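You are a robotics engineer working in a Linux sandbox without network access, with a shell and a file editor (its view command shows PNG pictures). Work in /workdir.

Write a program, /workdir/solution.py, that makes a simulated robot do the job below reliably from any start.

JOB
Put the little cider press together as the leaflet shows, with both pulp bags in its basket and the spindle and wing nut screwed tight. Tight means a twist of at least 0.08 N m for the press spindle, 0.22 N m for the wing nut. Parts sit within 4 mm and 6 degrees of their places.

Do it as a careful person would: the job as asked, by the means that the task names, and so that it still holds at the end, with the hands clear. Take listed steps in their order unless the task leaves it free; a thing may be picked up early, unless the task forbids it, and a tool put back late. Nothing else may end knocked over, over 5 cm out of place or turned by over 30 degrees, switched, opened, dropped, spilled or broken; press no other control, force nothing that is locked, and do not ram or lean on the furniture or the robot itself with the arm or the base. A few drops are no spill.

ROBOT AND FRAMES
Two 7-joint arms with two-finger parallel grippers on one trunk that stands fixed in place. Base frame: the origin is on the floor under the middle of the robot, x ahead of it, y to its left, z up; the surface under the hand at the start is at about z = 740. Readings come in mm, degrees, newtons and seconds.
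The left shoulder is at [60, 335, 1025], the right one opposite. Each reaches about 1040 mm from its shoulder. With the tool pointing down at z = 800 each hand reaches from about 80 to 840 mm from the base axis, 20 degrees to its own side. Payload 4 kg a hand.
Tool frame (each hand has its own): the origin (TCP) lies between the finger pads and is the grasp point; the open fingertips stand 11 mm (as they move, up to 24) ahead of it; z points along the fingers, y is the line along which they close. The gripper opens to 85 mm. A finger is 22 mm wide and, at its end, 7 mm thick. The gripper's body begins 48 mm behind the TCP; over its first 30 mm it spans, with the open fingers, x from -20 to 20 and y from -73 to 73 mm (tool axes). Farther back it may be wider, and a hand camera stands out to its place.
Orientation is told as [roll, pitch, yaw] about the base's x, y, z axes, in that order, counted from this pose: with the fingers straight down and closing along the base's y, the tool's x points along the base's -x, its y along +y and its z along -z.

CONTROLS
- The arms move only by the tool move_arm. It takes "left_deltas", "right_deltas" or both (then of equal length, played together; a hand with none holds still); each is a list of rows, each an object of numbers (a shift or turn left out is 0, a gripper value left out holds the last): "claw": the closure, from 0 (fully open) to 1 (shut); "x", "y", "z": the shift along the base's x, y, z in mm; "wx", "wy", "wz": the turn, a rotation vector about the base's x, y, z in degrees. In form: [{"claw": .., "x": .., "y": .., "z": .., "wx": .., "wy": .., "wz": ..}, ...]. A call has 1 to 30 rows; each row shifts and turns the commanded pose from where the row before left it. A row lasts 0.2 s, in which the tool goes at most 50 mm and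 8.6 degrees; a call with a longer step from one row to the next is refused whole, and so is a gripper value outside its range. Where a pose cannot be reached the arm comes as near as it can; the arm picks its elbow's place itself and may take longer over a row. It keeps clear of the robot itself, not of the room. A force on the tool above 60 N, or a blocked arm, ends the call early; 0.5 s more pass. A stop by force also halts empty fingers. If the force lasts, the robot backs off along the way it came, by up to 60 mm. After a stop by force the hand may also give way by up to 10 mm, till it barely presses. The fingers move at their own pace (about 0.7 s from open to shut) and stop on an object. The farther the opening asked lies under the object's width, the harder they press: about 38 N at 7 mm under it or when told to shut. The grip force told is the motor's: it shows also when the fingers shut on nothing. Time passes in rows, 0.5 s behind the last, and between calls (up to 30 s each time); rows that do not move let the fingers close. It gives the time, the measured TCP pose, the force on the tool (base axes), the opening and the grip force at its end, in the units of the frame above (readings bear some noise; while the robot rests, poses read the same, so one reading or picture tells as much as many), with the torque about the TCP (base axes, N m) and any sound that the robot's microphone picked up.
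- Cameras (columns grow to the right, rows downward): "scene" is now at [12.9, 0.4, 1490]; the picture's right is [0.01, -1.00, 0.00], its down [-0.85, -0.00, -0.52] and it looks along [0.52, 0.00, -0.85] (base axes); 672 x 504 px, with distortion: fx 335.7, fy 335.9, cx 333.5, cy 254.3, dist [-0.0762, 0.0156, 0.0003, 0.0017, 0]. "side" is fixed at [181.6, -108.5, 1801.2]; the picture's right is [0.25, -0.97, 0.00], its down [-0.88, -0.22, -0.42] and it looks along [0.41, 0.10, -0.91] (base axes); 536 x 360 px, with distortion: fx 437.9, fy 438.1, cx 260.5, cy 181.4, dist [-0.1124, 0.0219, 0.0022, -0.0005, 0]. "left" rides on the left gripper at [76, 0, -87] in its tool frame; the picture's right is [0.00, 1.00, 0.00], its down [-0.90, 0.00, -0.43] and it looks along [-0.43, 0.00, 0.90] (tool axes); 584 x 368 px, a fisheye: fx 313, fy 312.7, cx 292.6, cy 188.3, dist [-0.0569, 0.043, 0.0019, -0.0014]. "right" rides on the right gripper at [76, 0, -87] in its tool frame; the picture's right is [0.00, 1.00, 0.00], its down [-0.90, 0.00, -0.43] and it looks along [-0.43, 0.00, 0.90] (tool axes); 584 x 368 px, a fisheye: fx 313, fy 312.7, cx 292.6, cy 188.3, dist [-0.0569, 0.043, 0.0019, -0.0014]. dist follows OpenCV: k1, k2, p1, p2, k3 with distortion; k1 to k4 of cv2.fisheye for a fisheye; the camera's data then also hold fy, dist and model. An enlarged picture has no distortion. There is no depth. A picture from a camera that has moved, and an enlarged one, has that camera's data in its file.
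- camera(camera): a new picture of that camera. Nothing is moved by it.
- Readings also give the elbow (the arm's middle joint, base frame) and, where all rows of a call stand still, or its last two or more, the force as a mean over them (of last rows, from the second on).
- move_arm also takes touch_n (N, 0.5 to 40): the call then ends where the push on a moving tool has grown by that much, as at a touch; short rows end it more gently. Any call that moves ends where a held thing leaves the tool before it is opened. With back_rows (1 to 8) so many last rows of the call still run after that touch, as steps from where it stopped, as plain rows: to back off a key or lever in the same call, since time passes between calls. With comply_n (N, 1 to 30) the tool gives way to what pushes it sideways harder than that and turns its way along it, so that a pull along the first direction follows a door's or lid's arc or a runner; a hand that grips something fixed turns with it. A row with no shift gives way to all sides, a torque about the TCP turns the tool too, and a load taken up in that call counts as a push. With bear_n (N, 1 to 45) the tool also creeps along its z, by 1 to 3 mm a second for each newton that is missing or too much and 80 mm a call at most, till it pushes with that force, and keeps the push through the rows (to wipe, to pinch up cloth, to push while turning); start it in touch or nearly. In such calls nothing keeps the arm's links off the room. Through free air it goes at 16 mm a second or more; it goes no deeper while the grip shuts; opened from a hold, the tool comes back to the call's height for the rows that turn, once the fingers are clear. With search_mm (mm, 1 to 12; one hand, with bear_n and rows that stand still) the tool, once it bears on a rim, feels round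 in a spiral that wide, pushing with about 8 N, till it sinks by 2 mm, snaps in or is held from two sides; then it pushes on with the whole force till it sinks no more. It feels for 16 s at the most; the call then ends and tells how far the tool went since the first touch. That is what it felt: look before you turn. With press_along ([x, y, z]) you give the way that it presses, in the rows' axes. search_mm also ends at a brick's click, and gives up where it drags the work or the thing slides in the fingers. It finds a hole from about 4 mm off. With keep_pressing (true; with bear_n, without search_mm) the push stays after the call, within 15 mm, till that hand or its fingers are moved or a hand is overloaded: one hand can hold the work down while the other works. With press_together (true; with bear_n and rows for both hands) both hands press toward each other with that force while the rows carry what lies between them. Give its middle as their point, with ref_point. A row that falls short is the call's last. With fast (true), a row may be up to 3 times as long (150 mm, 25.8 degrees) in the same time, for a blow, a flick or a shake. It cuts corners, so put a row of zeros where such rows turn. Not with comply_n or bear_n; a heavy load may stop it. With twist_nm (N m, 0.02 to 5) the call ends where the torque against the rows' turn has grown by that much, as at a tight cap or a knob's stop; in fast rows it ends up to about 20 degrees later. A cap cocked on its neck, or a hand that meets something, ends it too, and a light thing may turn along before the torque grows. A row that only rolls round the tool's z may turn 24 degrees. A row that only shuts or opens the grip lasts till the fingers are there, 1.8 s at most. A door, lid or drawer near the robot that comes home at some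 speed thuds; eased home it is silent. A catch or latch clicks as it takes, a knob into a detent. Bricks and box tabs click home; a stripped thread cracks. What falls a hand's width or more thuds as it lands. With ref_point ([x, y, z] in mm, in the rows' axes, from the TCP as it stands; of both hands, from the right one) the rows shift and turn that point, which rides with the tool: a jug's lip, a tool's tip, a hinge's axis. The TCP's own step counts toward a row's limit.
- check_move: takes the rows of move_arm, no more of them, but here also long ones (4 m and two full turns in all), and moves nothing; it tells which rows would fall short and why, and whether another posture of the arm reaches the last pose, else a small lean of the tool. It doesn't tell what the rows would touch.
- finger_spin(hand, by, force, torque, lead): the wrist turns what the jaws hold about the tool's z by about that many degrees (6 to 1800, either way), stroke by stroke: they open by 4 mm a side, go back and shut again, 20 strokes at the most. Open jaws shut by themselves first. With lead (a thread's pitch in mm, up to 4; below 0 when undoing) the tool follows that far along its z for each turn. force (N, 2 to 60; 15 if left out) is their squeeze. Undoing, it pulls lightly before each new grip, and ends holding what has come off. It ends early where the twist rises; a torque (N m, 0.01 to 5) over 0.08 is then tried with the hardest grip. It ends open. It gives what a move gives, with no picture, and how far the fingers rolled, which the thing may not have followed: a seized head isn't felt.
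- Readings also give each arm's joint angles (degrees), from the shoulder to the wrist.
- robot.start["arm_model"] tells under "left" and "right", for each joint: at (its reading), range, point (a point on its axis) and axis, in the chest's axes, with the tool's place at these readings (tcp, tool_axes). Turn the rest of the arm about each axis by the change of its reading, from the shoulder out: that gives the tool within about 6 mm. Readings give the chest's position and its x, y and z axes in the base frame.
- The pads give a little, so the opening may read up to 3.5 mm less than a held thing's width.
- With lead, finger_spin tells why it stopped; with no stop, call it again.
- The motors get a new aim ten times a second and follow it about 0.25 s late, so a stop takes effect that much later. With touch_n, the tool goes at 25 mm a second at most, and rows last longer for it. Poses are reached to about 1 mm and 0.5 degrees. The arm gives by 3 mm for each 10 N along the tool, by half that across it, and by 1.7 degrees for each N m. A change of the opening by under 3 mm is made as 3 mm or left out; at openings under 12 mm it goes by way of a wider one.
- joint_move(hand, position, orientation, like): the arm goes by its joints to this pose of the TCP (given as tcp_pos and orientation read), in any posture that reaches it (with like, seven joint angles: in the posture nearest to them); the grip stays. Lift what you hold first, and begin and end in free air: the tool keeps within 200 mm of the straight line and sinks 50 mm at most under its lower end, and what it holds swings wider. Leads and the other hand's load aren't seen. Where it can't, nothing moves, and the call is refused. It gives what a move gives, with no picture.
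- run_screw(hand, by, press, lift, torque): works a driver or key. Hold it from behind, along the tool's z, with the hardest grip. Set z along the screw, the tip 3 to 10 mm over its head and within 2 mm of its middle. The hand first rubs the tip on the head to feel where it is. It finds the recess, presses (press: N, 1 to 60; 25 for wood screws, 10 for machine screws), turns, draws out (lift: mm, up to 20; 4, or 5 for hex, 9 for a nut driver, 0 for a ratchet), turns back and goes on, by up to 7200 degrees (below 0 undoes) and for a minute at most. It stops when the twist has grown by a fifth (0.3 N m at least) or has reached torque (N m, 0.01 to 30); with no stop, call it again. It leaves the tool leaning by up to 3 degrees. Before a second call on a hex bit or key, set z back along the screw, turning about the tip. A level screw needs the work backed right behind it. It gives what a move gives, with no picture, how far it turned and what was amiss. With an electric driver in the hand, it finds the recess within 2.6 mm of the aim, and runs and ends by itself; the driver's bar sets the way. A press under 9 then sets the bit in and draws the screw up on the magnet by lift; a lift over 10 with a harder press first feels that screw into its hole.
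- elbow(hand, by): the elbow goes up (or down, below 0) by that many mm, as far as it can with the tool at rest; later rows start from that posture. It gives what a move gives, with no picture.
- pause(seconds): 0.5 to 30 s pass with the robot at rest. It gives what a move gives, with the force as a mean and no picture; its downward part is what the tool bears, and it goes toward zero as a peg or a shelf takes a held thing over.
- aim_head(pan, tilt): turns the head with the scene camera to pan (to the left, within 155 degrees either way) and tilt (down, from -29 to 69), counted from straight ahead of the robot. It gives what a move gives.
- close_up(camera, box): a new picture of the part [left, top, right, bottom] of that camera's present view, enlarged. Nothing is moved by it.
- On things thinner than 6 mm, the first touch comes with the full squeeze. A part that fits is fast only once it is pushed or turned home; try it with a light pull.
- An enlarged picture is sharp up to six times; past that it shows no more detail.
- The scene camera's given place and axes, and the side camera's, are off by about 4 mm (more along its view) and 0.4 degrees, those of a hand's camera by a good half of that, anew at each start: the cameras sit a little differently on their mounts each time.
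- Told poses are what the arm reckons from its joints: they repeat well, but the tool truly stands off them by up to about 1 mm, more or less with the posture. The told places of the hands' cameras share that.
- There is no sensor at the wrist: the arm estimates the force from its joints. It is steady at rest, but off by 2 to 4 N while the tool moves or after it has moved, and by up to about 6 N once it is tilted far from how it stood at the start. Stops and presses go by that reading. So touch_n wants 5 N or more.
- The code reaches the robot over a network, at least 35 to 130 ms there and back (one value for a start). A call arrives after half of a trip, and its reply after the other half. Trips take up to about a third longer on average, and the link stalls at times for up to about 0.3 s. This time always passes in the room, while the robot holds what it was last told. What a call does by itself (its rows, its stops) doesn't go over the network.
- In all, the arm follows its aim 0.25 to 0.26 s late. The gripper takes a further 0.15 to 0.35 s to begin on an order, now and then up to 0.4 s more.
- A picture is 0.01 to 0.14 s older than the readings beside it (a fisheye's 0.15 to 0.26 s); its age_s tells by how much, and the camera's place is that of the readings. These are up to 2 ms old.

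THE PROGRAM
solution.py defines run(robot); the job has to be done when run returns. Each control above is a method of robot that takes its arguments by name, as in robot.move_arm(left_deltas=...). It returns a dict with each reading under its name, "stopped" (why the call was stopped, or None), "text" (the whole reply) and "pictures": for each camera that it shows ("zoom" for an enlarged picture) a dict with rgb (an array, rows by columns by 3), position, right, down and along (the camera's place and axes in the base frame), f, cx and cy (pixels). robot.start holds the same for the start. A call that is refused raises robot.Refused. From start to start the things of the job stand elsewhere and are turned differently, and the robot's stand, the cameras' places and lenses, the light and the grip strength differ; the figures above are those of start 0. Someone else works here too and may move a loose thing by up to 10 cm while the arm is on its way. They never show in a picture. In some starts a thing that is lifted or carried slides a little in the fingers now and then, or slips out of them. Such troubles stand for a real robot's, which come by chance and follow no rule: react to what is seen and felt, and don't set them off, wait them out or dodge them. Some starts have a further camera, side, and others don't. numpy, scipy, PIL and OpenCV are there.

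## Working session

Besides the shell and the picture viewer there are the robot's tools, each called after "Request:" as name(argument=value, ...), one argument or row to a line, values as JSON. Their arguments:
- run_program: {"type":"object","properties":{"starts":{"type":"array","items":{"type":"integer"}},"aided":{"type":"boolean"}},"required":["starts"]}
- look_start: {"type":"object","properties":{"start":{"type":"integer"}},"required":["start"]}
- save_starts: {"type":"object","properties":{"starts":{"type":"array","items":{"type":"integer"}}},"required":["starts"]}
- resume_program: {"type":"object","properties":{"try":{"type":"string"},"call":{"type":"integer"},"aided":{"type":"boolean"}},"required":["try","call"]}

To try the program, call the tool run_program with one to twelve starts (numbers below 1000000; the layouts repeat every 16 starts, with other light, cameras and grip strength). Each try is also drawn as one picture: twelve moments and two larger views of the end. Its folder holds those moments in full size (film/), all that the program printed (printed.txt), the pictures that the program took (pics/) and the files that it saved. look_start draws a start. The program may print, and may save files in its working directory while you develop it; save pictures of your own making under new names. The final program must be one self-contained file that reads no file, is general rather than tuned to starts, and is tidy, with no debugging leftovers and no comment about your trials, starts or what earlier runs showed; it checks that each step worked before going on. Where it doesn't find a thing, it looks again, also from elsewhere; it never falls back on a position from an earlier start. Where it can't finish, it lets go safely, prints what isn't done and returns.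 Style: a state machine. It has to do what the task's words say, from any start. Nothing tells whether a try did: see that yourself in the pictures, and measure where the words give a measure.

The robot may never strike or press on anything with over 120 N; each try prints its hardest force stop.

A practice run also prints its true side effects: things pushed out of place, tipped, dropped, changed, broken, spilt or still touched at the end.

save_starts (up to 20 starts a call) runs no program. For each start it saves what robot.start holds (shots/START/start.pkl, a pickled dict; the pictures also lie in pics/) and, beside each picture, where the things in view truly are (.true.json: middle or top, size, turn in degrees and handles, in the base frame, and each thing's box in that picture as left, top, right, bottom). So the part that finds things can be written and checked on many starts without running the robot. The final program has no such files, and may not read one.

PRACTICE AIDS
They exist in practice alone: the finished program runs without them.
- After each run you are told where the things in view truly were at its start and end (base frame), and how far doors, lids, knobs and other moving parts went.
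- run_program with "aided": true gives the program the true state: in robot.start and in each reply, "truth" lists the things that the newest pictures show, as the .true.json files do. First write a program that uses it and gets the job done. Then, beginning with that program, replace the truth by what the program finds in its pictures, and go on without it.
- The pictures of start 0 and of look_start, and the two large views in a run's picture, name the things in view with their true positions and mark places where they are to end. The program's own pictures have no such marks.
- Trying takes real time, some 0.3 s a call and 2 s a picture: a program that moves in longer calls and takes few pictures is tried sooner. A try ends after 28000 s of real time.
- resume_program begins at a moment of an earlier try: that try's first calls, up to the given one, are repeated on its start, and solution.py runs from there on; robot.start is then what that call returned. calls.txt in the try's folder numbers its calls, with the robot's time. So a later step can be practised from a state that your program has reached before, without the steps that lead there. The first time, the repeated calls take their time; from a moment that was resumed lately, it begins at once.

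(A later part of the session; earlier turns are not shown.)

```bash
cd /workdir; sed -n 1,290p src/g_job.py
```

```text
# ---------------------------------------------------------------- the job

SPINDLE_TWIST, NUT_TWIST, LAST_NUT_TWIST, THREAD_LEAD = 0.15, 0.32, 0.42, 2.0
EASY_REACH, LONGEST_PULL, FINGER_TO_PAN_AXIS = 628.0, 46.0, 36.0
MOST_TROUBLES, MOST_STATES = 8, 500


class State(enum.Enum):
    SURVEY = "looks over the table"
    SEEK = "looks for a missing thing with the hands' cameras"
    CALIBRATE = "learns how the cameras sit"
    PULL_PAN = "draws the pan within easy reach"
    FIND_PAN = "takes a close look at the pan"
    CHOOSE = "chooses the next part and the way to take it"
    PICK = "takes the part"
    SET_DOWN = "sets the part down within the builder's reach"
    SEAT = "puts the part into its seat"
    SCREW_SPINDLE = "screws the spindle tight"
    SCREW_NUT = "screws the wing nut tight"
    CHECK = "looks how the part sits"
    SQUARE_BAG = "pushes the bag straight"
    RECOVER = "gets clear after trouble"
    GIVE_UP = "lets go safely"
    FINISH = "takes the hands away"
    END = "has ended"


class Job:
    """The state machine. Each state is a method that gives the next state."""

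    def __init__(self, robot):
        self.link = Link(robot)
        self.arms = [Arm(self.link, name) for name in ("left", "right")]
        self.bench = Bench()
        self.builder = self.helper = self.plan = self.origin = None
        self.scene_shift = np.zeros(3)
        self.pan_is_sure = self.pan_was_sought = self.survey_is_fresh = False
        self.troubles = self.corrections = 0

    def run(self, state=State.SURVEY):
        for count in range(MOST_STATES):
            if state is State.END:
                return
            try:
                state = getattr(self, state.name.lower())()
            except Trouble as trouble:
                print(f"Trouble while the robot {state.value}: {trouble}.")
                state = self.after(trouble, state)
            if count == MOST_STATES - 10 and state is not State.END:
                state = State.GIVE_UP

    def after(self, trouble, state):
        self.troubles += 1
        if self.plan:
            self.bench.upset.add(self.plan.part.kind)
        for arm in self.arms:
            if arm.load and isinstance(trouble, Lost):
                arm.load.put(self.origin.pose, self.origin.carrier)
                arm.load = None
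        if state is State.FINISH:
            return State.END
        if state is State.GIVE_UP:
            return State.FINISH
        return State.RECOVER if self.troubles <= MOST_TROUBLES else State.GIVE_UP

    # ------------------------------------------------------------ moving about

    def travel(self, arm, goal, opening=None):
        """Takes the hand over all things to the goal, slowly wherever it comes near one."""
        for other in self.arms:
            if other is not arm and goal is not arm.home:
                self.park(other)
        opening = arm.opening if opening is None else opening
        legs = self.bench.route(arm, goal, opening)
        if not legs:
            raise Trouble(f"the {arm.name} hand has no free way")
        for leg in legs:
            if leg is legs[1] and abs(opening - arm.opening) > 2:
                arm.set_opening(opening)
            steps = [(b, min(room_a, room_b) < NEAR) for (a, room_a), (b, room_b) in itertools.pairwise(leg)
                     if norm(a.p - b.p) + a.angle_to(b) > 0.2]
            for near, stretch in itertools.groupby(steps, key=lambda step: step[1]):
                stances = [stance for stance, _ in stretch]
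                if not near:
                    arm.move(*stances)
                elif not arm.feel(*stances, force=10):
                    raise Trouble(f"the {arm.name} hand touched something on its way")

    def park(self, arm):
        if norm(arm.pose.p - arm.home.p) > 10:
            self.travel(arm, arm.home)

    def rise(self, arm, by, force=15.0):
        """Lifts the hand slowly."""
        top = arm.goal.p[2] + by
        for _ in range(2):
            if arm.feel(*map(arm.eased, arm.goal.steps(arm.goal.at_height(top), 20, 8)), force=force):
                return
        raise Trouble(f"the {arm.name} hand is held back")

    def let_go(self, arm, carrier=None):
        """Opens the fingers and lifts them over the part."""
        part, pose, arm.load = arm.load, arm.load.pose, None
        part.put(pose, carrier)
        arm.set_opening(arm.grip.opening)
        self.rise(arm, part.corners[:, 2].max() - arm.pose.p[2] + 30)

    # ------------------------------------------------------------ looking

    def overview(self):
        """A sharp picture of the whole work area from the head."""
        self.link.call("aim_head", pan=0, tilt=52)
        whole = View(self.link.call("camera", camera="scene")["pictures"]["scene"])
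        pixels = whole.project([(*corner, self.bench.level + z) for corner in WORK_AREA for z in (0, 130)])
        columns, rows = (np.linspace(pixels[:, i].min(), pixels[:, i].max(), count) for i, count in ((0, 4), (1, 3)))
        view = View(mosaic([self.link.enlarge("scene", whole, np.array([xs, ys]).T + [[-5], [5]])
                            for ys in itertools.pairwise(rows) for xs in itertools.pairwise(columns)]))
        view.frame = view.frame.shifted(self.scene_shift)
        return view

    def look_from_above(self, arm, point, radius, distance, rolls=(60, 130, 200, 270), but=None):
        """A picture of the place round a point, from the first of these rolls that the hand can get to."""
        for roll in rolls:
            stance = arm.facing(point, distance, roll)
            if self.bench.route(arm, stance, arm.opening) and self.bench.room(arm, stance.pose(arm.outline(arm.opening))) > 20:
                self.travel(arm, stance)
                view = arm.look(around(point, radius), self.bench.screens(but))
                view.screens += [arm.load.body] if arm.load else []
                return view
        return None

    def sight(self, arm, part):
        """Finds out just where the part stands that the hand is over."""
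        bench = self.bench
        sought = part.carrier if part.carrier in bench.of(RACK) + bench.of(HOLDER) else part
        if sought.carrier is None:
            looks = bench.looks(sought.kind)
            others = [thing for thing in bench.standing(sought) if thing.carrier is not sought]
            view = arm.look(margin_round(sought.pose(looks.corners), 30))
            yaw, rests = (bearing(sought.pose.R[:, 2]), looks.falls) if sought.toppled else (sought.pose.yaw, None)
            yaws = yaw + np.array([0, -10, 10, -20, 20][:5 if looks.period else 1])
            found, score = Search(view, bench.level, others).find(looks, sought.pose(looks.middle), yaws, rests)
            if score < SURE:
                bench.shunned += [(sought.kind, sought.middle)] * (self.survey_is_fresh and self.troubles > 0)
                raise Trouble(f"the {sought.kind.name} is not where it was seen")
            sought.put(found.pose)
        if part.kind is SPINDLE and part.carrier:
            view = arm.look(margin_round(part.corners, 12), bench.screens(part))
            part.put(fit(view, SPINDLE.shape, part.pose, (0.7, 0.7, 0, 0.7, 0.7, 0), (4, 2, 1))[0], part.carrier)

    def look_at_load(self, arm, pushed=False):
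        """Finds out how the part lies in the fingers: it may have slid down, and a push may have tilted it."""
        load = arm.load
        span = margin_round(np.vstack([arm.hold(load.kind.corners) + UP * down for down in (0, 15)]), 12)
        twin = arm.look(arm.pose(span))
        arm.move(arm.eased(arm.goal.shifted(UP * 15 + 2.5 * arm.goal.pose.R[:, 1])))
        view = arm.look(arm.pose(span), self.bench.screens())
        view.twins.append(twin)
        arm.hold = match_load(view, load.kind, arm.hold, pushed)
        load.put(view.tool * arm.hold, arm)

    def look_at_pan(self, arm):
        """Makes sure from beside the load that the pan stands where it did."""
        bench, pan = self.bench, self.bench.pan
        top = max(thing.corners[:, 2].max() for thing in bench.on(pan) + [pan])
        span = np.vstack([around(pan.pose(UP * PAN_FLOOR), 100), around(flat(pan.pose.p) + UP * top, 75)])
        view = arm.look(span, bench.screens(pan) + [arm.load.body])
        pose, share = fit(view, bench.press(), pan.pose, (2, 2, 0, 0, 0, 1), (2.5, 1.2, 0.7))
        shift = pose.p - pan.pose.p
        if share > 0.48:
            pan.put(pose if arm.load.kind is STAVE else pan.pose.shifted(unit(shift) * max(norm(shift) - 1.2, 0)))
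        elif not self.pan_was_sought:
            raise Trouble("the pan is not to be made out where it was")

    def look_at_seated(self, arm, part, place):
        """The pose of a part that the hand has just let go near a place, or None if it does not show there.

        A bag's turn shows only from the side.
        """
        bench = self.bench
        view = arm.look(margin_round(place(part.kind.corners), 15), bench.screens(part))
        pose, share = match_seated(view, part.kind, place, bench.pan.pose.p)
        if share < 0.6 or part.kind is BAG:
            rolls = sorted((60, 130, 200, 270), key=lambda roll: abs(abs(roll - arm.roll(arm.goal)) - 100))
            if view := self.look_from_above(arm, place(part.kind.middle), part.kind.radius + 20, 260, rolls, part):
                pose, share = best([(pose, min(share, 0.55)), match_seated(view, part.kind, place, bench.pan.pose.p)])
        return pose if share > 0.5 else None

    # ------------------------------------------------------------ states: getting ready

    def onward(self):
        """The state that follows once the table has been looked at."""
        if not self.bench.pan:
            return State.SEEK
        if not self.builder:
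            return State.CALIBRATE
        if not self.pan_is_sure:
            return State.FIND_PAN
        if self.plan and self.plan.arm.load:
            return State.SEAT if self.plan.seat else State.SET_DOWN
        return State.CHOOSE

    def survey(self):
        for arm in self.arms:
            self.park(arm)
        before = self.bench.pan and self.bench.pan.pose
        self.bench.survey(self.overview())
        self.pan_is_sure &= bool(before) and self.bench.pan.pose is before
        self.survey_is_fresh = True
        return self.onward()

    def seek(self):
        bench = self.bench
        kind = bench.open_seats()[0][0].kind if bench.pan else PAN
        source = {STAVE: RACK, SPINDLE: HOLDER}.get(kind, kind)
        kind = source if bench.lacks(source) else kind
        points = [vec(x, y, bench.level) for y in (-90, -350, 170, 430) for x in (720, 450)]
        for point in points:
            arm = min(self.arms, key=lambda arm: norm(point - arm.shoulder))
            view = self.look_from_above(arm, point, 190, 400, (30, 90, 150))
            if view and bench.discover(Search(view, bench.level, bench.standing()), kind):
                return self.onward()
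        bench.shunned.clear()
        raise Trouble(f"no {kind.name} is to be seen")

    def pan_sightings(self, arm, viewpoints):
        """Views of the sockets, each with the pan's pose as it shows there."""
        pan, sightings = self.bench.pan, []
        for distance, rolls in viewpoints:
            view = self.look_from_above(arm, pan.pose(UP * PAN_TOP), 125, distance, rolls, pan)
            pose, share = match_pan(view, SOCKETS, pan.pose, (0, 8, -8)) if view else (None, 0)
            if share > 0.65:
                sightings.append((view, pose))
        if len(sightings) < 0.6 * len(viewpoints):
            raise Trouble("the pan is not where it was seen")
        return sightings

    def touch_pan_floor(self, arm, middle, yaw):
        """Lowers the shut fingers onto the floor between the sockets. Gives the floor's height."""
        stance = arm.stance_for(Stance(flat(middle) + UP * (self.bench.level + PAN_FLOOR + 24), yaw).pose)
        self.travel(arm, arm.eased(stance.shifted(UP * 35)), 0)
        arm.feel(arm.eased(stance.shifted(UP * 6)))
        if arm.feel(arm.eased(stance.shifted(-UP * 12)), force=6, pace=1.5) or arm.pose.p[2] > stance.p[2] + 10:
            raise Trouble("the pan's floor is not where it seemed")
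        return arm.pose(vec(0, 0, 24))[2]

    def calibrate(self):
        bench, seen = self.bench, self.bench.pan.pose
        builder, helper = sorted(self.arms, key=lambda arm: norm((bench.of(RACK) + [bench.pan])[0].pose.p - arm.shoulder))
        sightings = self.pan_sightings(builder, [(260, (40, 70)), (180, (110, 130)), (250, (180, 200)),
                                                 (180, (250, 230)), (230, (320, 290))])
        middle = np.mean([pose.p for _, pose in sightings], 0)
        bench.level = self.touch_pan_floor(builder, middle, bearing(middle - builder.shoulder) + 175) - PAN_FLOOR
        self.rise(builder, 30)
        guess = Pose.at(*middle[:2], bench.level, sightings[0][1].yaw)
        sightings = [(view, pose * Pose.at(yaw=45 * round(wrap(guess.yaw - pose.yaw) / 45))) for view, pose in sightings]
        builder.mount, pose = adjust_mount(sightings, guess, (20, 20, 0, 0, 0, 10))
        pose = face_spout([view for view, _ in sightings], pose)
        shift = flat(pose.p - seen.p)
        if norm(shift) > 25:
            raise Trouble("the pan has been moved")
        self.scene_shift = self.scene_shift + shift
        bench.overview.frame, bench.area = bench.overview.frame.shifted(shift), bench.area + shift[:2]
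        for thing in bench.on(None):
            thing.put(thing.pose.shifted(pose.p - seen.p))
        bench.pan.put(pose)
        sightings = self.pan_sightings(helper, [(270, (30, 60)), (200, (100, 70)), (240, (190, 150))])
        helper.mount, _ = adjust_mount(sightings, pose, (0.5, 0.5, 0.3, 0, 0, 0.2))
        self.builder, self.helper, self.pan_is_sure = builder, helper, True
        return State.PULL_PAN

    def pull_pan(self):
        bench, arm, pan = self.bench, self.builder, self.bench.pan
        span = flat(arm.shoulder - pan.pose.p)
        distance = min(norm(span) - EASY_REACH, LONGEST_PULL)
        if distance < 4:
            return State.CHOOSE
        ways = [heading(bearing(span) + angle) for angle in (0, 15, -15, 30, -30)]
        way = max(ways, key=lambda way: min(bench.room(arm, pan.pose.shifted(way * distance)(PAN.skin), pan), 15))
        self.touch_pan_floor(arm, pan.pose.p, bearing(way))
        self.rise(arm, 4)
        start, target = arm.goal, pan.pose.shifted(way * distance)
        for _ in range(4):
            short = (target.p - arm.pose(vec(0, 0, 20))) @ way + FINGER_TO_PAN_AXIS
            if short > 1.5:
                arm.feel(arm.goal.shifted(way * short), force=40, pace=2)
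        pulled = max((arm.pose(vec(0, 0, 20)) - pan.pose.p) @ way - FINGER_TO_PAN_AXIS, 0)
        pan.put(pan.pose.shifted(way * pulled))
```

```bash
cd /workdir; sed -n 290,560p src/g_job.py; cat dev/wrap.py dev/mk.sh; cat /tmp/ed.py
```

```text
        pan.put(pan.pose.shifted(way * pulled))
        arm.feel(arm.eased(start.shifted(way * (pulled + 15))), force=40)
        self.rise(arm, 35)
        return State.FIND_PAN

    def find_pan(self):
        pan = self.bench.pan
        arms = sorted((self.builder, self.helper), key=lambda arm: bool(arm.load))
        for arm, rolls in itertools.product(arms, ((130, 60), (270, 200))):
            view = self.look_from_above(arm, pan.pose(UP * PAN_TOP), 125, 330 + 130 * bool(arm.load), rolls, pan)
            pose, share = match_pan(view, self.bench.press(), pan.pose) if view else (None, 0)
            if share > 0.52:
                if norm(pose.p - pan.pose.p) > 2 or abs(wrap(pose.yaw - pan.pose.yaw)) > 1.5:
                    pan.put(pose)
                self.pan_is_sure = self.pan_was_sought = True
                return self.onward()
        raise Trouble("the pan is not where it was seen")

    # ------------------------------------------------------------ states: fetching a part

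    def choose(self):
        bench, builder = self.bench, self.builder
        if not bench.open_seats():
            return State.FINISH
        seat = max(bench.open_seats()[0], key=lambda seat: norm(bench.pan.pose(seat.pose.p) - builder.shoulder))
        parts = bench.spare(seat.kind)
        if not parts:
            return State.SEEK if self.survey_is_fresh else State.SURVEY
        self.plan = (direct_plan(bench, builder, parts, seat) or relay_plan(bench, self.arms, builder, parts, seat)
                     or righting_plan(bench, self.arms, builder, parts, seat)
                     or clearing_plan(bench, builder, self.helper))
        if not self.plan:
            raise Trouble(f"no hand can take the {seat.kind.name}")
        return State.PICK

    def pick(self):
        plan = self.plan
        arm, part, grip, before = plan.arm, plan.part, plan.grip, plan.pick
        self.travel(arm, plan.over(45), grip.opening)
        self.sight(arm, part)
        if norm(plan.pick.p - before.p) > 12 or plan.pick.angle_to(before) > 10:
            return State.CHOOSE
        self.survey_is_fresh = self.pan_was_sought = False
        arm.settle(plan.over(30), 0.8)
        if grip.gap < 3 and arm.feel(plan.over(14)):
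            arm.settle(plan.over(14), 0.3)
        if not arm.feel(plan.over(0), plan.pick) and norm(arm.pose.p - plan.pick.p) > 2.5:
            raise Trouble(f"the fingers met something beside the {part.kind.name}")
        arm.set_opening(0)
        if abs(arm.opening - grip.width) > 4:
            arm.set_opening(grip.opening)
            self.bench.things.remove(part)
            raise Trouble(f"the fingers did not get the {part.kind.name}")
        self.origin = Thing(part.kind, part.pose, part.carrier)
        arm.load, arm.grip, arm.hold = part, grip, arm.pose.inverse() * grip.centred(part.pose, arm.pose)
        part.put(arm.pose * arm.hold, arm)
        self.rise(arm, part.kind.lift, force=30)
        return State.SEAT if plan.seat else State.SET_DOWN

    def lay(self, arm, pose):
        """Takes the load to a pose and lowers it till it touches. Gives whether it found the table there."""
        def holding(rise):
            return arm.eased(arm.stance_for(pose.shifted(UP * rise) * arm.load.local.inverse()))

        self.travel(arm, holding(arm.load.kind.lift + 5))
        self.look_at_load(arm, pushed=bool(arm.grip.pitch))
        arm.feel(holding(4), force=7)
        return not arm.feel(holding(-9), force=5, pace=2) and arm.load.pose.p[2] < pose.p[2] + 4.5

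    def set_down(self):
        arm, part, goal = self.plan.arm, self.plan.part, self.plan.goal
        if not self.lay(arm, goal):
            self.bench.shunned.append((None, goal(part.kind.middle)))
            self.rise(arm, 20)
            self.lay(arm, self.origin.pose)
            self.let_go(arm)
            raise Trouble(f"there is no bare table where the {part.kind.name} was to go")
        self.let_go(arm)
        part.put(goal)
        return State.CHOOSE

    # ------------------------------------------------------------ states: putting it together

    def over_seat(self, rise, aside=(0, 0, 0)):
        """The stance that holds the load so far above its seat."""
        arm, pose = self.plan.arm, self.bench.pan.pose * self.plan.goal.shifted(UP * rise + aside)
        return arm.eased(arm.stance_for(pose * arm.load.local.inverse()))

    def offset(self):
        """From the seat to the part."""
        return self.plan.part.pose.p - self.bench.pan.pose(self.plan.goal.p)

    def aim(self, pushed):
        """Brings the load right over its seat."""
        arm, seat = self.plan.arm, self.plan.seat
        self.look_at_load(arm, pushed)
        self.look_at_pan(arm)
        if not arm.feel(self.over_seat(seat.hover, seat.aside), self.over_seat(seat.hover)):
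            raise Trouble(f"the {seat.kind.name} met something over its seat")
        arm.settle(self.over_seat(seat.hover), 0.3)

    def lower(self, force):
        """Lowers the load into its seat, feeling round if it stays on a rim. Gives whether it got there."""
        arm, seat = self.plan.arm, self.plan.seat
        highest = seat.release + (9 if seat.kind is STAVE else 4.5)
        if seat.kind is SPINDLE:
            beside = 12 * unit(flat(arm.shoulder - arm.pose.p))
            arm.feel(self.over_seat(seat.release + 8, beside), force=6)
            arm.feel(self.over_seat(seat.release - 8, beside), force=6, pace=1.5)
            highest = self.offset()[2] - 1.2
            self.rise(arm, 5)
            arm.settle(self.over_seat(highest + 5), 0.3)
        stances = [self.over_seat(rise) for rise in np.linspace(self.offset()[2], seat.release + 3, 4)[1:]]
        if arm.feel(*stances, force=6):
            arm.feel(self.over_seat(seat.release - 7 * (seat.kind is not BAG)), force=6, pace=1.5)
        if self.offset()[2] > highest:
            arm.bear(force, search_mm=3)
        return self.offset()[2] <= highest

    def seat(self):
        arm, seat = self.plan.arm, self.plan.seat
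        self.travel(arm, self.over_seat(seat.hover + 10, seat.aside))
        for force in (10, 16, 25):
            self.aim(pushed=force > 10)
            if self.lower(force):
                break
            self.rise(arm, seat.hover + 5 - self.offset()[2], force=30)
        else:
            raise Trouble(f"the {seat.kind.name} does not go into its seat")
        if seat.kind in (SPINDLE, NUT):
            return State.SCREW_SPINDLE if seat.kind is SPINDLE else State.SCREW_NUT
        if seat.kind is STAVE:
            arm.bear(force)
        self.let_go(arm, self.bench.pan)
        return State.CHECK

    def screw_spindle(self):
        arm, spindle = self.plan.arm, self.plan.part
        spindle.put(self.bench.pan.pose * self.plan.goal, self.bench.pan)
        arm.load = None
        for _ in range(7):
            reply = self.link.call("finger_spin", hand=arm.name, by=720, force=20, torque=SPINDLE_TWIST, lead=THREAD_LEAD)
            arm.goal = arm.stance
            if reply["stopped"]:
                break
        self.rise(arm, 45)
        if "twist" not in (reply["stopped"] or ""):
            raise Trouble("the spindle does not get tight")
        return State.CHECK

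    def turn_nut(self, arm):
        """One stroke, as far as the wrist rolls, and slow near the washer. Gives whether the nut is tight.

        The twist is read with some noise, so a stop counts only if a slower try meets that twist too.
        """
        roll = arm.roll(arm.stance)
        angle = min(roll - 60 if arm.side > 0 else 286 - roll, 232)
        pace = 8.0 if self.offset()[2] > 3 else 3.0
        if arm.play([{"wz": -pace}] * max(int(angle / pace), 1), bear_n=7, twist_nm=NUT_TWIST) or self.offset()[2] > 8:
            return False
        if arm.play([{"wz": -1.5}] * 30, twist_nm=LAST_NUT_TWIST):
            return arm.reading("wrist_torque")[2] > NUT_TWIST
        return "torque" in self.link.readings["stopped"]

    def take_nut_again(self, arm):
        """Rolls the wrist back by half a turn if it can, and grips the hub between the wings."""
        nut, pan = self.plan.part, self.bench.pan
        back = Stance(arm.goal.p, arm.goal.yaw + 180)
        if 35 < arm.roll(back) < 310:
            arm.move(back)
            nut.put(nut.pose * Pose.at(yaw=180), pan)
        pose = self.look_at_seated(arm, nut, nut.pose)
        if not pose:
            raise Trouble("the wing nut is not to be seen on the spindle")
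        nut.put(Pose.at(*pose.p, pose.yaw), pan)
        stance = arm.stance_for(nut.pose * self.plan.grip.tool)
        over = stance.at_height(arm.goal.p[2])
        arm.move(arm.eased(over))
        arm.settle(arm.eased(over))
        if not arm.feel(stance):
            raise Trouble("the fingers met the wing nut")
        arm.set_opening(0)
        nut.put(nut.pose, arm)
        arm.load = nut

    def screw_nut(self):
        arm, nut = self.plan.arm, self.plan.part
        for _ in range(40):
            if not arm.load:
                self.take_nut_again(arm)
            tight = self.turn_nut(arm)
            self.let_go(arm, self.bench.pan)
            if tight:
                self.plan.goal = nut.local
                return State.CHECK
        raise Trouble("the wing nut does not get tight")

    def check(self):
        bench, plan = self.bench, self.plan
        arm, part, seat = plan.arm, plan.part, plan.seat
        place = bench.pan.pose * plan.goal
        part.put(place, bench.pan)
        arm.move(arm.eased(arm.goal.shifted(UP * 35)))
        pose = self.look_at_seated(arm, part, place)
        if not pose:
            bench.things.remove(part)
            raise Trouble(f"the {part.kind.name} is not in its seat")
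        error = place.inverse() * pose
        if part.kind in (BAG, BOARD, BLOCK):
            part.put(Pose.at(*pose.p[:2], place.p[2], pose.yaw), bench.pan)
            if (abs(error.yaw) > 4.5 or norm(flat(error.p)) > 3.5 and part.kind is not BAG) and self.corrections < 3:
                self.corrections += 1
                return State.SQUARE_BAG if part.kind is BAG else State.CHOOSE
        part.seat, self.troubles, self.corrections = seat, 0, 0
        return State.CHOOSE if any(seat.kind is step[0].kind for step in bench.open_seats()) else State.SURVEY

    def square_bag(self):
        """One finger of the open hand pushes back the end of the bag's flat side that stands out."""
        arm, bag, opening = self.plan.arm, self.plan.part, 76
        place = self.bench.pan.pose * self.plan.goal
        error = place.inverse() * bag.pose
        end = np.sign(error.yaw)
        start = error((BAG_FLAT, 35 * end, 0))[0] - 3

        def pad_at(x, height):
            stances = [arm.stance_for(place * grip.tool) for grip in both_ways((x + opening / 2, 31 * end, height), 90, opening)]
            return arm.eased(min(stances, key=lambda stance: strain(arm, stance)))

        self.travel(arm, pad_at(start, BAG_HEIGHT + 75), opening)
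        arm.feel(pad_at(start, BAG_HEIGHT + 10))
        arm.settle(pad_at(start, BAG_HEIGHT + 10))
        arm.feel(pad_at(start, BAG_HEIGHT - 22), force=6, pace=3)
        arm.feel(arm.goal.shifted(place.R[:, 0] * (BAG_FLAT + self.corrections - start)), force=8, pace=1.5)
        arm.feel(arm.goal.shifted(-4 * place.R[:, 0]), force=8, pace=1.5)
        self.rise(arm, 60)
        return State.CHECK

    # ------------------------------------------------------------ states: trouble and the end

    def recover(self):
        self.pan_is_sure = False
        for arm in self.arms:
            arm.goal = arm.stance
            if norm(arm.pose.p - arm.home.p) > 10:
                arm.feel(arm.eased(arm.goal.shifted(UP * 30)), force=25)
        return State.SURVEY

    def give_up(self):
        for arm in self.arms:
            if arm.load:
                self.lay(arm, self.origin.pose)
                self.let_go(arm)
        return State.FINISH

    def finish(self):
        missing = [seat.kind.name for step in self.bench.open_seats() for seat in step]
        print("Not done: " + ", ".join(missing) + "." if missing else "The press is put together.")
        for arm in self.arms:
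            self.park(arm)
        return State.END


def run(robot):
    Job(robot).run()

# ======== dev wrapper
import time as _time, io as _io, base64 as _b64, sys as _sys
KINDS={k.name:k for k in (PAN,LEAFLET,RACK,HOLDER,STAVE,HOOP,SPINDLE,BAG,BOARD,BLOCK,WASHER,NUT)}
_n={'calls':0,'pic':0,'t0':_time.time()}
import builtins as _bi
def print(*a,**k):
    k.pop('flush',None)
    with open('log.txt','a') as f: _bi.print(*a,file=f,**k)
    if str(a[0]).startswith(('Trouble','Not done','The press','pan','TIME','WATCH')): _bi.print('#%d'%_n['calls'],*a,**k)
def _dump(job,state):
    class P(_pk.Pickler):
        def persistent_id(s,o):
            if isinstance(o,Kind): return ('K',o.name)
            if isinstance(o,Link): return ('L',)
            if isinstance(o,View): return ('V',)
            if isinstance(o,type) and o.__name__ in globals() and o.__module__==Pose.__module__: return ('C',o.__name__)
    def enc(o,memo):
        if id(o) in memo: return ('ref',memo[id(o)])
        if isinstance(o,Kind): return ('K',o.name)
        if isinstance(o,Link): return ('L',)
        if isinstance(o,(View,Exception)): return None
        if isinstance(o,set): return ('set',[enc(x,memo) for x in o])
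        if isinstance(o,list): return ('list',[enc(x,memo) for x in o])
        if isinstance(o,tuple): return ('tuple',[enc(x,memo) for x in o])
        if isinstance(o,(Job,Bench,Arm,Thing,Pose,Stance,Plan,Seat,Grip)):
            memo[id(o)]=n=len(memo); return ('obj',n,type(o).__name__,{k:enc(v,memo) for k,v in o.__dict__.items() if k!='lens'})
        return ('raw',o)
    _pk.dump((state.name,enc(job,{})),open('st%04d_%s.pk'%(_n['calls'],state.name),'wb'))
def _load(data,link):
    name,tree=_pk.loads(data); memo={}
    def dec(t):
        if t is None: return None
        k=t[0]
        if k=='ref': return memo[t[1]]
        if k=='K': return KINDS[t[1]]
        if k=='L': return link
        if k=='set': return {dec(x) for x in t[1]}
        if k=='list': return [dec(x) for x in t[1]]
        if k=='tuple': return tuple(dec(x) for x in t[1])
        if k=='raw': return t[1]
        c=globals()[t[2]]; o=memo[t[1]]=c.__new__(c)
        for a,v in t[3].items(): o.__dict__[a]=dec(v)
        return o
    return State[name],dec(tree)
def _rel(a,b):
    e=a.inverse()*b; return '%s %s'%(rnd(e.p),rnd(turn_vector(e.R)))
def cmp(link,th,own=False):
    t=tr(link,th.kind.name.split()[-1],th.middle) if th.kind in (STAVE,HOOP,BAG,BOARD,BLOCK) else None
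    if not t: return ''
    return 'TRUE-est %s yaw %.0f tilt %.0f/%.1f'%(rnd((th.pose.R.T if own else np.eye(3))@(np.array(t[0])-th.middle),1 if own else 0),wrap(t[1]+90*(th.kind is STAVE)-th.pose.yaw,th.kind.period or 1),t[2],th.pose.tilt)
_seen={}
def _new(e):
    import re; k=re.sub(r'[-\d.]+','',e); _seen[k]=_seen.get(k,0)+1
    return _seen[k]<2 or any(w in e.lower() for w in ('sound','thud','crack','heard','click','rolled','since'))
def instrument():
    watchdog(90); last={}
    inner=Link.call
    def call(self,name,**a):
        if _time.time()-_n['t0']>LIMIT_S: print('TIME LIMIT'); raise SystemExit
        _n['calls']+=1; r=inner(self,name,**a); last['link']=self
        if a.get('twist_nm'): h='left' if 'left_deltas' in a else 'right'; print('      #%d twist T%s z%.1f'%(_n['calls'],r[h+'_wrist_torque'],r[h+'_tcp_pos'][2]))
        ex=[e for e in extra(self) if e and not e.startswith(('stopped in row','ran ')) and 'of its own' not in e and _new(e)]
        if r.get('stopped') or ex:
            h='left' if 'left_deltas' in a or a.get('hand')=='left' else 'right'
            print('      #%d stop[%s] %s F%s T%s z%.1f %s'%(_n['calls'],h[0],str(r.get('stopped'))[:50],r.get(h+'_wrist_force'),r.get(h+'_wrist_torque'),self.readings[h+'_tcp_pos'][2],str(ex)[:200] if ex else ''))
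        return r
    Link.call=call
    g=globals(); fit0=fit
    def fit_(view,prisms,pose,*a,**k):
        r=fit0(view,prisms,pose,*a,**k); fn=_sys._getframe(1).f_code.co_name
        if fn in('sight','look_at_pan'):
            print('      #%d %s %s q%.2f'%(_n['calls'],fn,_rel(pose,r[0]),r[1])); keep('v%04d_%s'%(_n['calls'],fn),view,(prisms,r[0]))
        if fn=='attempt': last['v']=view; last.setdefault('q',[]).append(round(r[1],2))
        return r
    g['fit']=fit_
    lal=Job.look_at_load
    def look_at_load(self,arm,*a,**k):
        b=arm.hold; last.pop('q',None); lal(self,arm,*a,**k); v=last['v']; L=arm.load; piv=Pose.at(z=10)
        e=piv.inverse()*L.local*b.inverse()*piv
        print('      #%d load %s %s q%s %s'%(_n['calls'],rnd(e.p),rnd(turn_vector(e.R)),(last['q'][0],max(last['q']),len(last['q'])),cmp(self.link,L))); keep('v%04d_load'%_n['calls'],v,(L.kind.shape,v.tool*L.local),(L.kind.shape,v.tool*b))
    Job.look_at_load=look_at_load
    ms=match_seated
    def ms_(view,kind,place,axis):
        p,q=ms(view,kind,place,axis); L=last['link']
        print('      #%d seated %s %s q%.2f %s'%(_n['calls'],kind.name,_rel(place,p),q,cmp(L,Thing(kind,place),True))); keep('v%04d_check'%_n['calls'],view,(kind.shape,p),(kind.shape,place)); return p,q
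    g['match_seated']=ms_
    find0=Search.find
    def find(self,kind,*a,**k):
        t,s=find0(self,kind,*a,**k)
        if hasattr(self.view,'tool'):
            print('      #%d find %s %.2f %s %s'%(_n['calls'],kind.name,s,t and ps(t.pose),'up%+.0f %s'%(t.pose.R[2,0],cmp(last['link'],t)) if t and t.toppled else '')); keep('v%04d_find'%_n['calls'],self.view,*([(kind.shape,t.pose)] if t else []))
        else: last.setdefault('sv',[]).append('%s%s %.2f'%(kind.name[-6:],'(lying)'*bool(k.get('rests')),s))
        return t,s
    Search.find=find
    sv=Bench.survey
    def survey(self,view):
        last['sv']=[]; sv(self,view); print('      survey',', '.join(last['sv'])); keep('v%04d_survey'%_n['calls'],view,*[(t.kind.shape,t.pose) for t in self.things])
    Bench.survey=survey
    mp=match_pan
    def match_pan_(view,shape,pose,*a):
        p,q=mp(view,shape,pose,*a); print('      #%d pan %s q%.2f'%(_n['calls'],ps(p),q)); keep('v%04d_pan'%_n['calls'],view,(shape,p)); return p,q
    g['match_pan']=match_pan_
    for st in State:
        if st is State.END: continue
        def make(st,f):
            def w(self):
                _dump(self,st); P=self.plan
                if st is not State.CHOOSE: print('#%d t%.0f r%.0f %s %s'%(_n['calls'],self.link.readings['t'],_time.time()-_n['t0'],st.name,'%s %s %s'%(P.part.kind.name,P.arm.name,ps(P.part.pose)) if P and st is State.PICK else ''),flush=True)
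                _n['tr']=_n.get('tr',0)+(st is State.RECOVER)
                if _n['tr']>MAXTR: return State.END
                if st.name==STOP_AT[0] and STOP_AT[1](self): return State.END
                r=f(self)
                if st is State.CALIBRATE: print('      level %.1f pan %s shift %s mounts %s'%(self.bench.level,ps(self.bench.pan.pose),rnd(self.scene_shift),[rnd(a.mount,2) for a in self.arms]))
                return r
            return w
        setattr(Job,st.name.lower(),make(st,getattr(Job,st.name.lower())))
    lo=Job.lower
    def lower(self,force):
        r=lo(self,force); print('      lower',r,rnd(self.offset())); return r
    Job.lower=lower
MAXTR=99; LIMIT_S=5400; STOP_AT=(None,None); RESUME=None
def run(robot):
    instrument()
    if RESUME:
        st=dict(robot.start); st.update(robot.pause(seconds=0.5)); pics={}
        for c in ('left','right'): pics.update(robot.camera(camera=c)['pictures'])
        st['pictures']=pics; _n['calls']=RESUME[0]+3
        class RB:
            start=st; Refused=robot.Refused
            def __getattr__(s,n): return getattr(robot,n)
        fresh=Job(RB()); state,job=_load(_b64.b64decode(RESUME[1]),fresh.link)
        for o,f in [(job,fresh),(job.bench,fresh.bench)]+list(zip(job.arms,fresh.arms)):
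            for k,v in f.__dict__.items(): o.__dict__.setdefault(k,v)
        if state is not State.SURVEY: job.bench.overview=job.overview()
        job.run(state)
    else: job=Job(robot); job.run()
    print('pan',job.bench.pan and ps(job.bench.pan.pose),'calls',_n['calls'],'t',job.link.readings['t'],'real %.0f'%(_time.time()-_n['t0']))
#!/bin/bash
# usage: mk.sh [statefile] [extra python line]
cd /workdir; cat src/[a-z]_*.py dev/dbg.py dev/wrap.py > solution.py
if [ -n "$1" ]; then n=$(basename $1 | cut -c3-6 | sed 's/^0*//'); echo "RESUME=($n,'$(base64 -w0 $1)')" >> solution.py; echo "resume at call $n"; fi
[ -n "$2" ] && echo "$2" >> solution.py
python3 -m pyflakes solution.py 2>/dev/null | head; python3 -c "import solution"
import os; os.chdir('/workdir')
def sub(f,a,b,n=1):
    s=open(f).read(); assert s.count(a)>=1,(f,a); open(f,'w').write(s.replace(a,b) if n==0 else s.replace(a,b,n))
def between(f,a,b,new):
    s=open(f).read(); i=s.index(a); j=s.index(b,i) if b else len(s); open(f,'w').write(s[:i]+new+s[j:])
A,B,C,D,E,F,G=['src/'+n+'.py' for n in ('a_geom','b_vision','c_parts','d_arm','e_search','f_bench','g_job')]; W='dev/wrap.py'
```

```bash
cd /workdir; cat dev/e15.py; for s in 16 22 17 21 26 72; do echo "== $s"; grep -a -i "drop\|variant\|DROP" runs/036_start$s/log.txt | head -20; done
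```

```text
def truth_bag(link,near):
    c,yaw,tilt=tr(link,'bag',near); return np.array(c,float),yaw,tilt
def drops(job):
    B=job.bench; L=job.link
    B.steps=B.steps[2:]+B.steps[:2]
    global STOP_AT; STOP_AT=('CHECK',lambda j:j.plan.part.kind is BAG)
    job.run(State.CHOOSE)
    plan=job.plan; arm=plan.arm; bag=plan.part; g0=plan.grip; side=plan.goal
    VAR=[('B',-2.0,80),('C',-2.0,90),('D',0,90)]
    place=B.pan.pose*side; t0=L.readings['t']; home=job.origin.pose; name='A'; arm.move(arm.goal.shifted(UP*10))
    for k in range(60):
        arm.look(margin_round(place(BAG.corners),15))
        c,yaw,tilt=truth_bag(L,place(BAG.middle))
        print('DROP',name,rnd(place.R.T@(c-place(BAG.middle))),'yaw %.0f tilt %.0f'%(wrap(yaw-place.yaw),tilt))
        if tilt>3 or L.readings['t']-t0>520: break
        name,dx,z=VAR[k%3]
        grip=Grip((-11,0,86),g0.yaw,82,1.6,25); pose=Pose.at(c[0],c[1],place.p[2],yaw)
        for dy in (0,1.2,-1.2):
            st=arm.stance_for(pose*Pose.at(y=dy)*grip.tool); top=st.shifted(UP*30)
            if not arm.reaches(top): print('pan: out of reach'); return
            arm.move(top.at_height(max(top.p[2],arm.goal.p[2])),top); arm.settle(top,.5)
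            if arm.feel(st): break
        else: break
        arm.set_opening(0)
        arm.load,arm.grip,arm.hold=bag,grip,arm.pose.inverse()*grip.centred(pose,arm.pose); bag.put(arm.pose*arm.hold,arm)
        put=arm.stance_for(home*arm.hold.inverse()); out=arm.eased(arm.goal.shifted(UP*45+place.R[:,0]*8)); hi=out.p[2]+70
        if not arm.reaches(put): print('pan: home out of reach'); return
        arm.move(out,arm.eased(out.at_height(hi)),*map(arm.eased,out.at_height(hi).steps(put.at_height(hi),30,8)),put.shifted(UP*5)); arm.feel(put.shifted(-UP*3),force=5,pace=2)
        arm.load=None; arm.set_opening(85.2)
        grip=Grip((-9,0,z),g0.yaw,82,1.6); st=arm.stance_for(home*grip.tool); arm.move(st); arm.settle(st,.6); arm.set_opening(0)
        arm.load,arm.grip,arm.hold=bag,grip,grip.tool.inverse(); bag.put(arm.pose*arm.hold,arm)
        rel=122.5-z; plan.goal=side*Pose.at(dx); over=job.over_seat(95,side.R[:,0]*10)
        arm.move(arm.eased(st.at_height(over.p[2])),*map(arm.eased,st.at_height(over.p[2]).steps(over,30,8)))
        job.look_at_load(arm); arm.move(job.over_seat(rel+15,side.R[:,0]*3)); arm.settle(job.over_seat(rel+15),.3); arm.feel(job.over_seat(rel))
        arm.load=None; arm.set_opening(85.2); bag.put(place,B.pan)
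        arm.move(arm.goal.shifted(UP*25))
def knock(job,bag,way):
    B=job.bench; arm=min(job.arms,key=lambda a:norm(bag.middle-a.shoulder))
    d=bag.pose.R[:,0]*way; a=bag.pose(vec(0,0,92+24))-d*40
    st=arm.eased(min((arm.stance_for(Stance(a,bag.pose.yaw+h).pose) for h in (0,180)),key=lambda s:strain(arm,s)))
    job.travel(arm,st,0); arm.feel(arm.eased(st.shifted(d*55)),force=25); job.rise(arm,50)
def righting(job,way):
    B=job.bench; global STOP_AT
    def room(b): return gap_to(B.standing(b),(b.pose*Pose.at(way*75,0,0))(skin([Prism(rectangle(-55,55,-55,55),5,30)],15))).min()
    bag=max(B.of(BAG),key=lambda b:min(room(b),30)+min(inset(B.area,b.pose(vec(way*120,0,0))),20)); print('knock',ps(bag.pose),room(bag)); knock(job,bag,way); B.upset|={BAG,STAVE}
    # a stave is dropped with a tilt
    arm=job.builder; stave=B.spare(STAVE)[0]; job.survey()
    job.plan=direct_plan(B,arm,B.spare(STAVE),B.steps[0][0]); stave=job.plan.part
    if job.pick() is State.CHOOSE: job.plan=direct_plan(B,arm,B.spare(STAVE),B.steps[0][0]); stave=job.plan.part; job.pick()
    big=Thing(Kind('big',[Prism(circle(62,12),0,10)],None,0),stave.pose); B.things.remove(stave)
    spots=B.free_poses(big,lambda s:arm.spans(s,30)) or B.free_poses(Thing(BAG,stave.pose),lambda s:arm.spans(s,30)); B.things.append(stave)
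    for sp in spots:
        goal=sp*Pose((-45,0,8),turn([0,22,0])); st=arm.stance_for(goal*arm.load.local.inverse())
        if arm.reaches(st,20) and B.route(arm,st,arm.opening): break
    job.travel(arm,st); arm.load=None; B.things.remove(stave); arm.set_opening(60); arm.move(arm.eased(arm.goal.shifted(UP*60)))
    job.survey()
    print('toppled',[(t.kind.name,ps(t.pose),cmp(job.link,t)) for t in B.things if t.toppled])
    for kind,step in ((BAG,3),(STAVE,0)):
        def choose(self):
            parts=[t for t in B.spare(kind) if t.toppled]; seat=B.steps[step][0]
            if not parts: return State.END
            self.plan=relay_plan(B,self.arms,self.builder,parts,seat) or righting_plan(B,self.arms,self.builder,parts,seat)
            if not self.plan: print('Trouble: no plan'); return State.END
            print('plan',self.plan.arm.name,self.plan.grip,ps(self.plan.goal)); return State.PICK
        Job.choose=choose; job.plan=None
        job.run(State.CHOOSE); job.survey()
        print('pan: after',[(t.kind.name,ps(t.pose),cmp(job.link,t)) for t in B.spare(kind) if not t.carrier])
def run(robot):
    instrument(); job=Job(robot); B=job.bench; L=job.link
    global MAXTR; MAXTR=3
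    n=int(round(robot.start['left_tcp_pos'][0]*10)); _sys.tracebacklimit=3
    st=State.SURVEY
    for _ in range(12):
        if st is State.CHOOSE: break
        try: st=getattr(job,st.name.lower())()
        except Trouble as e: print('Trouble',e); st=State.RECOVER
    print('pan mode',n,n%2)
    if n in (5317,4097,4578,4974,4738,4060): drops(job)
    else: righting(job,1 if n in (4714,4206,4940) else -1)
    _sys.tracebacklimit=0; raise RuntimeError('experiment over')
== 16
DROP A [0.9, 1.3, 17.7] yaw 1 tilt 4
== 22
DROP A [21.5, -7.8, 0.3] yaw -9 tilt 32
== 17
DROP A [-4.0, -0.9, 0.1] yaw -0 tilt 0
== 21
DROP A [-2.6, -0.4, -0.7] yaw 1 tilt 0
DROP B [-2.6, -0.4, -0.7] yaw -1 tilt 0
DROP C [-2.6, 1.6, -0.7] yaw -0 tilt 0
DROP D [-2.6, -0.4, -0.7] yaw -0 tilt 0
DROP B [-0.6, 0.6, -0.7] yaw -0 tilt 0
DROP C [0.4, -0.4, -0.7] yaw -2 tilt 0
DROP D [-2.6, 1.6, -0.7] yaw 1 tilt 0
DROP B [-2.6, 1.6, -0.7] yaw -0 tilt 0
DROP C [-0.6, -0.4, -0.7] yaw -1 tilt 0
DROP D [-2.6, 0.6, -0.7] yaw 2 tilt 0
DROP B [-2.6, 0.6, -0.7] yaw -0 tilt 0
DROP C [-2.6, 2.6, -0.7] yaw 2 tilt 0
DROP D [-2.7, -2.4, -0.7] yaw -1 tilt 0
DROP B [0.4, 4.6, -0.7] yaw 11 tilt 0
== 26
DROP A [-1.7, -0.2, 0.5] yaw 0 tilt 0
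DROP B [-1.5, -1.2, 0.5] yaw 0 tilt 0
DROP C [-1.1, 1.9, 0.5] yaw 3 tilt 0
DROP D [-1.7, -0.2, 0.5] yaw 2 tilt 0
DROP B [0.1, 1.1, 0.5] yaw 6 tilt 0
DROP C [-0.5, 4.1, 0.5] yaw 13 tilt 0
DROP D [-1.7, -0.2, 0.5] yaw 2 tilt 0
== 72
DROP A [0.2, 0.4, 0.6] yaw 0 tilt 0
```

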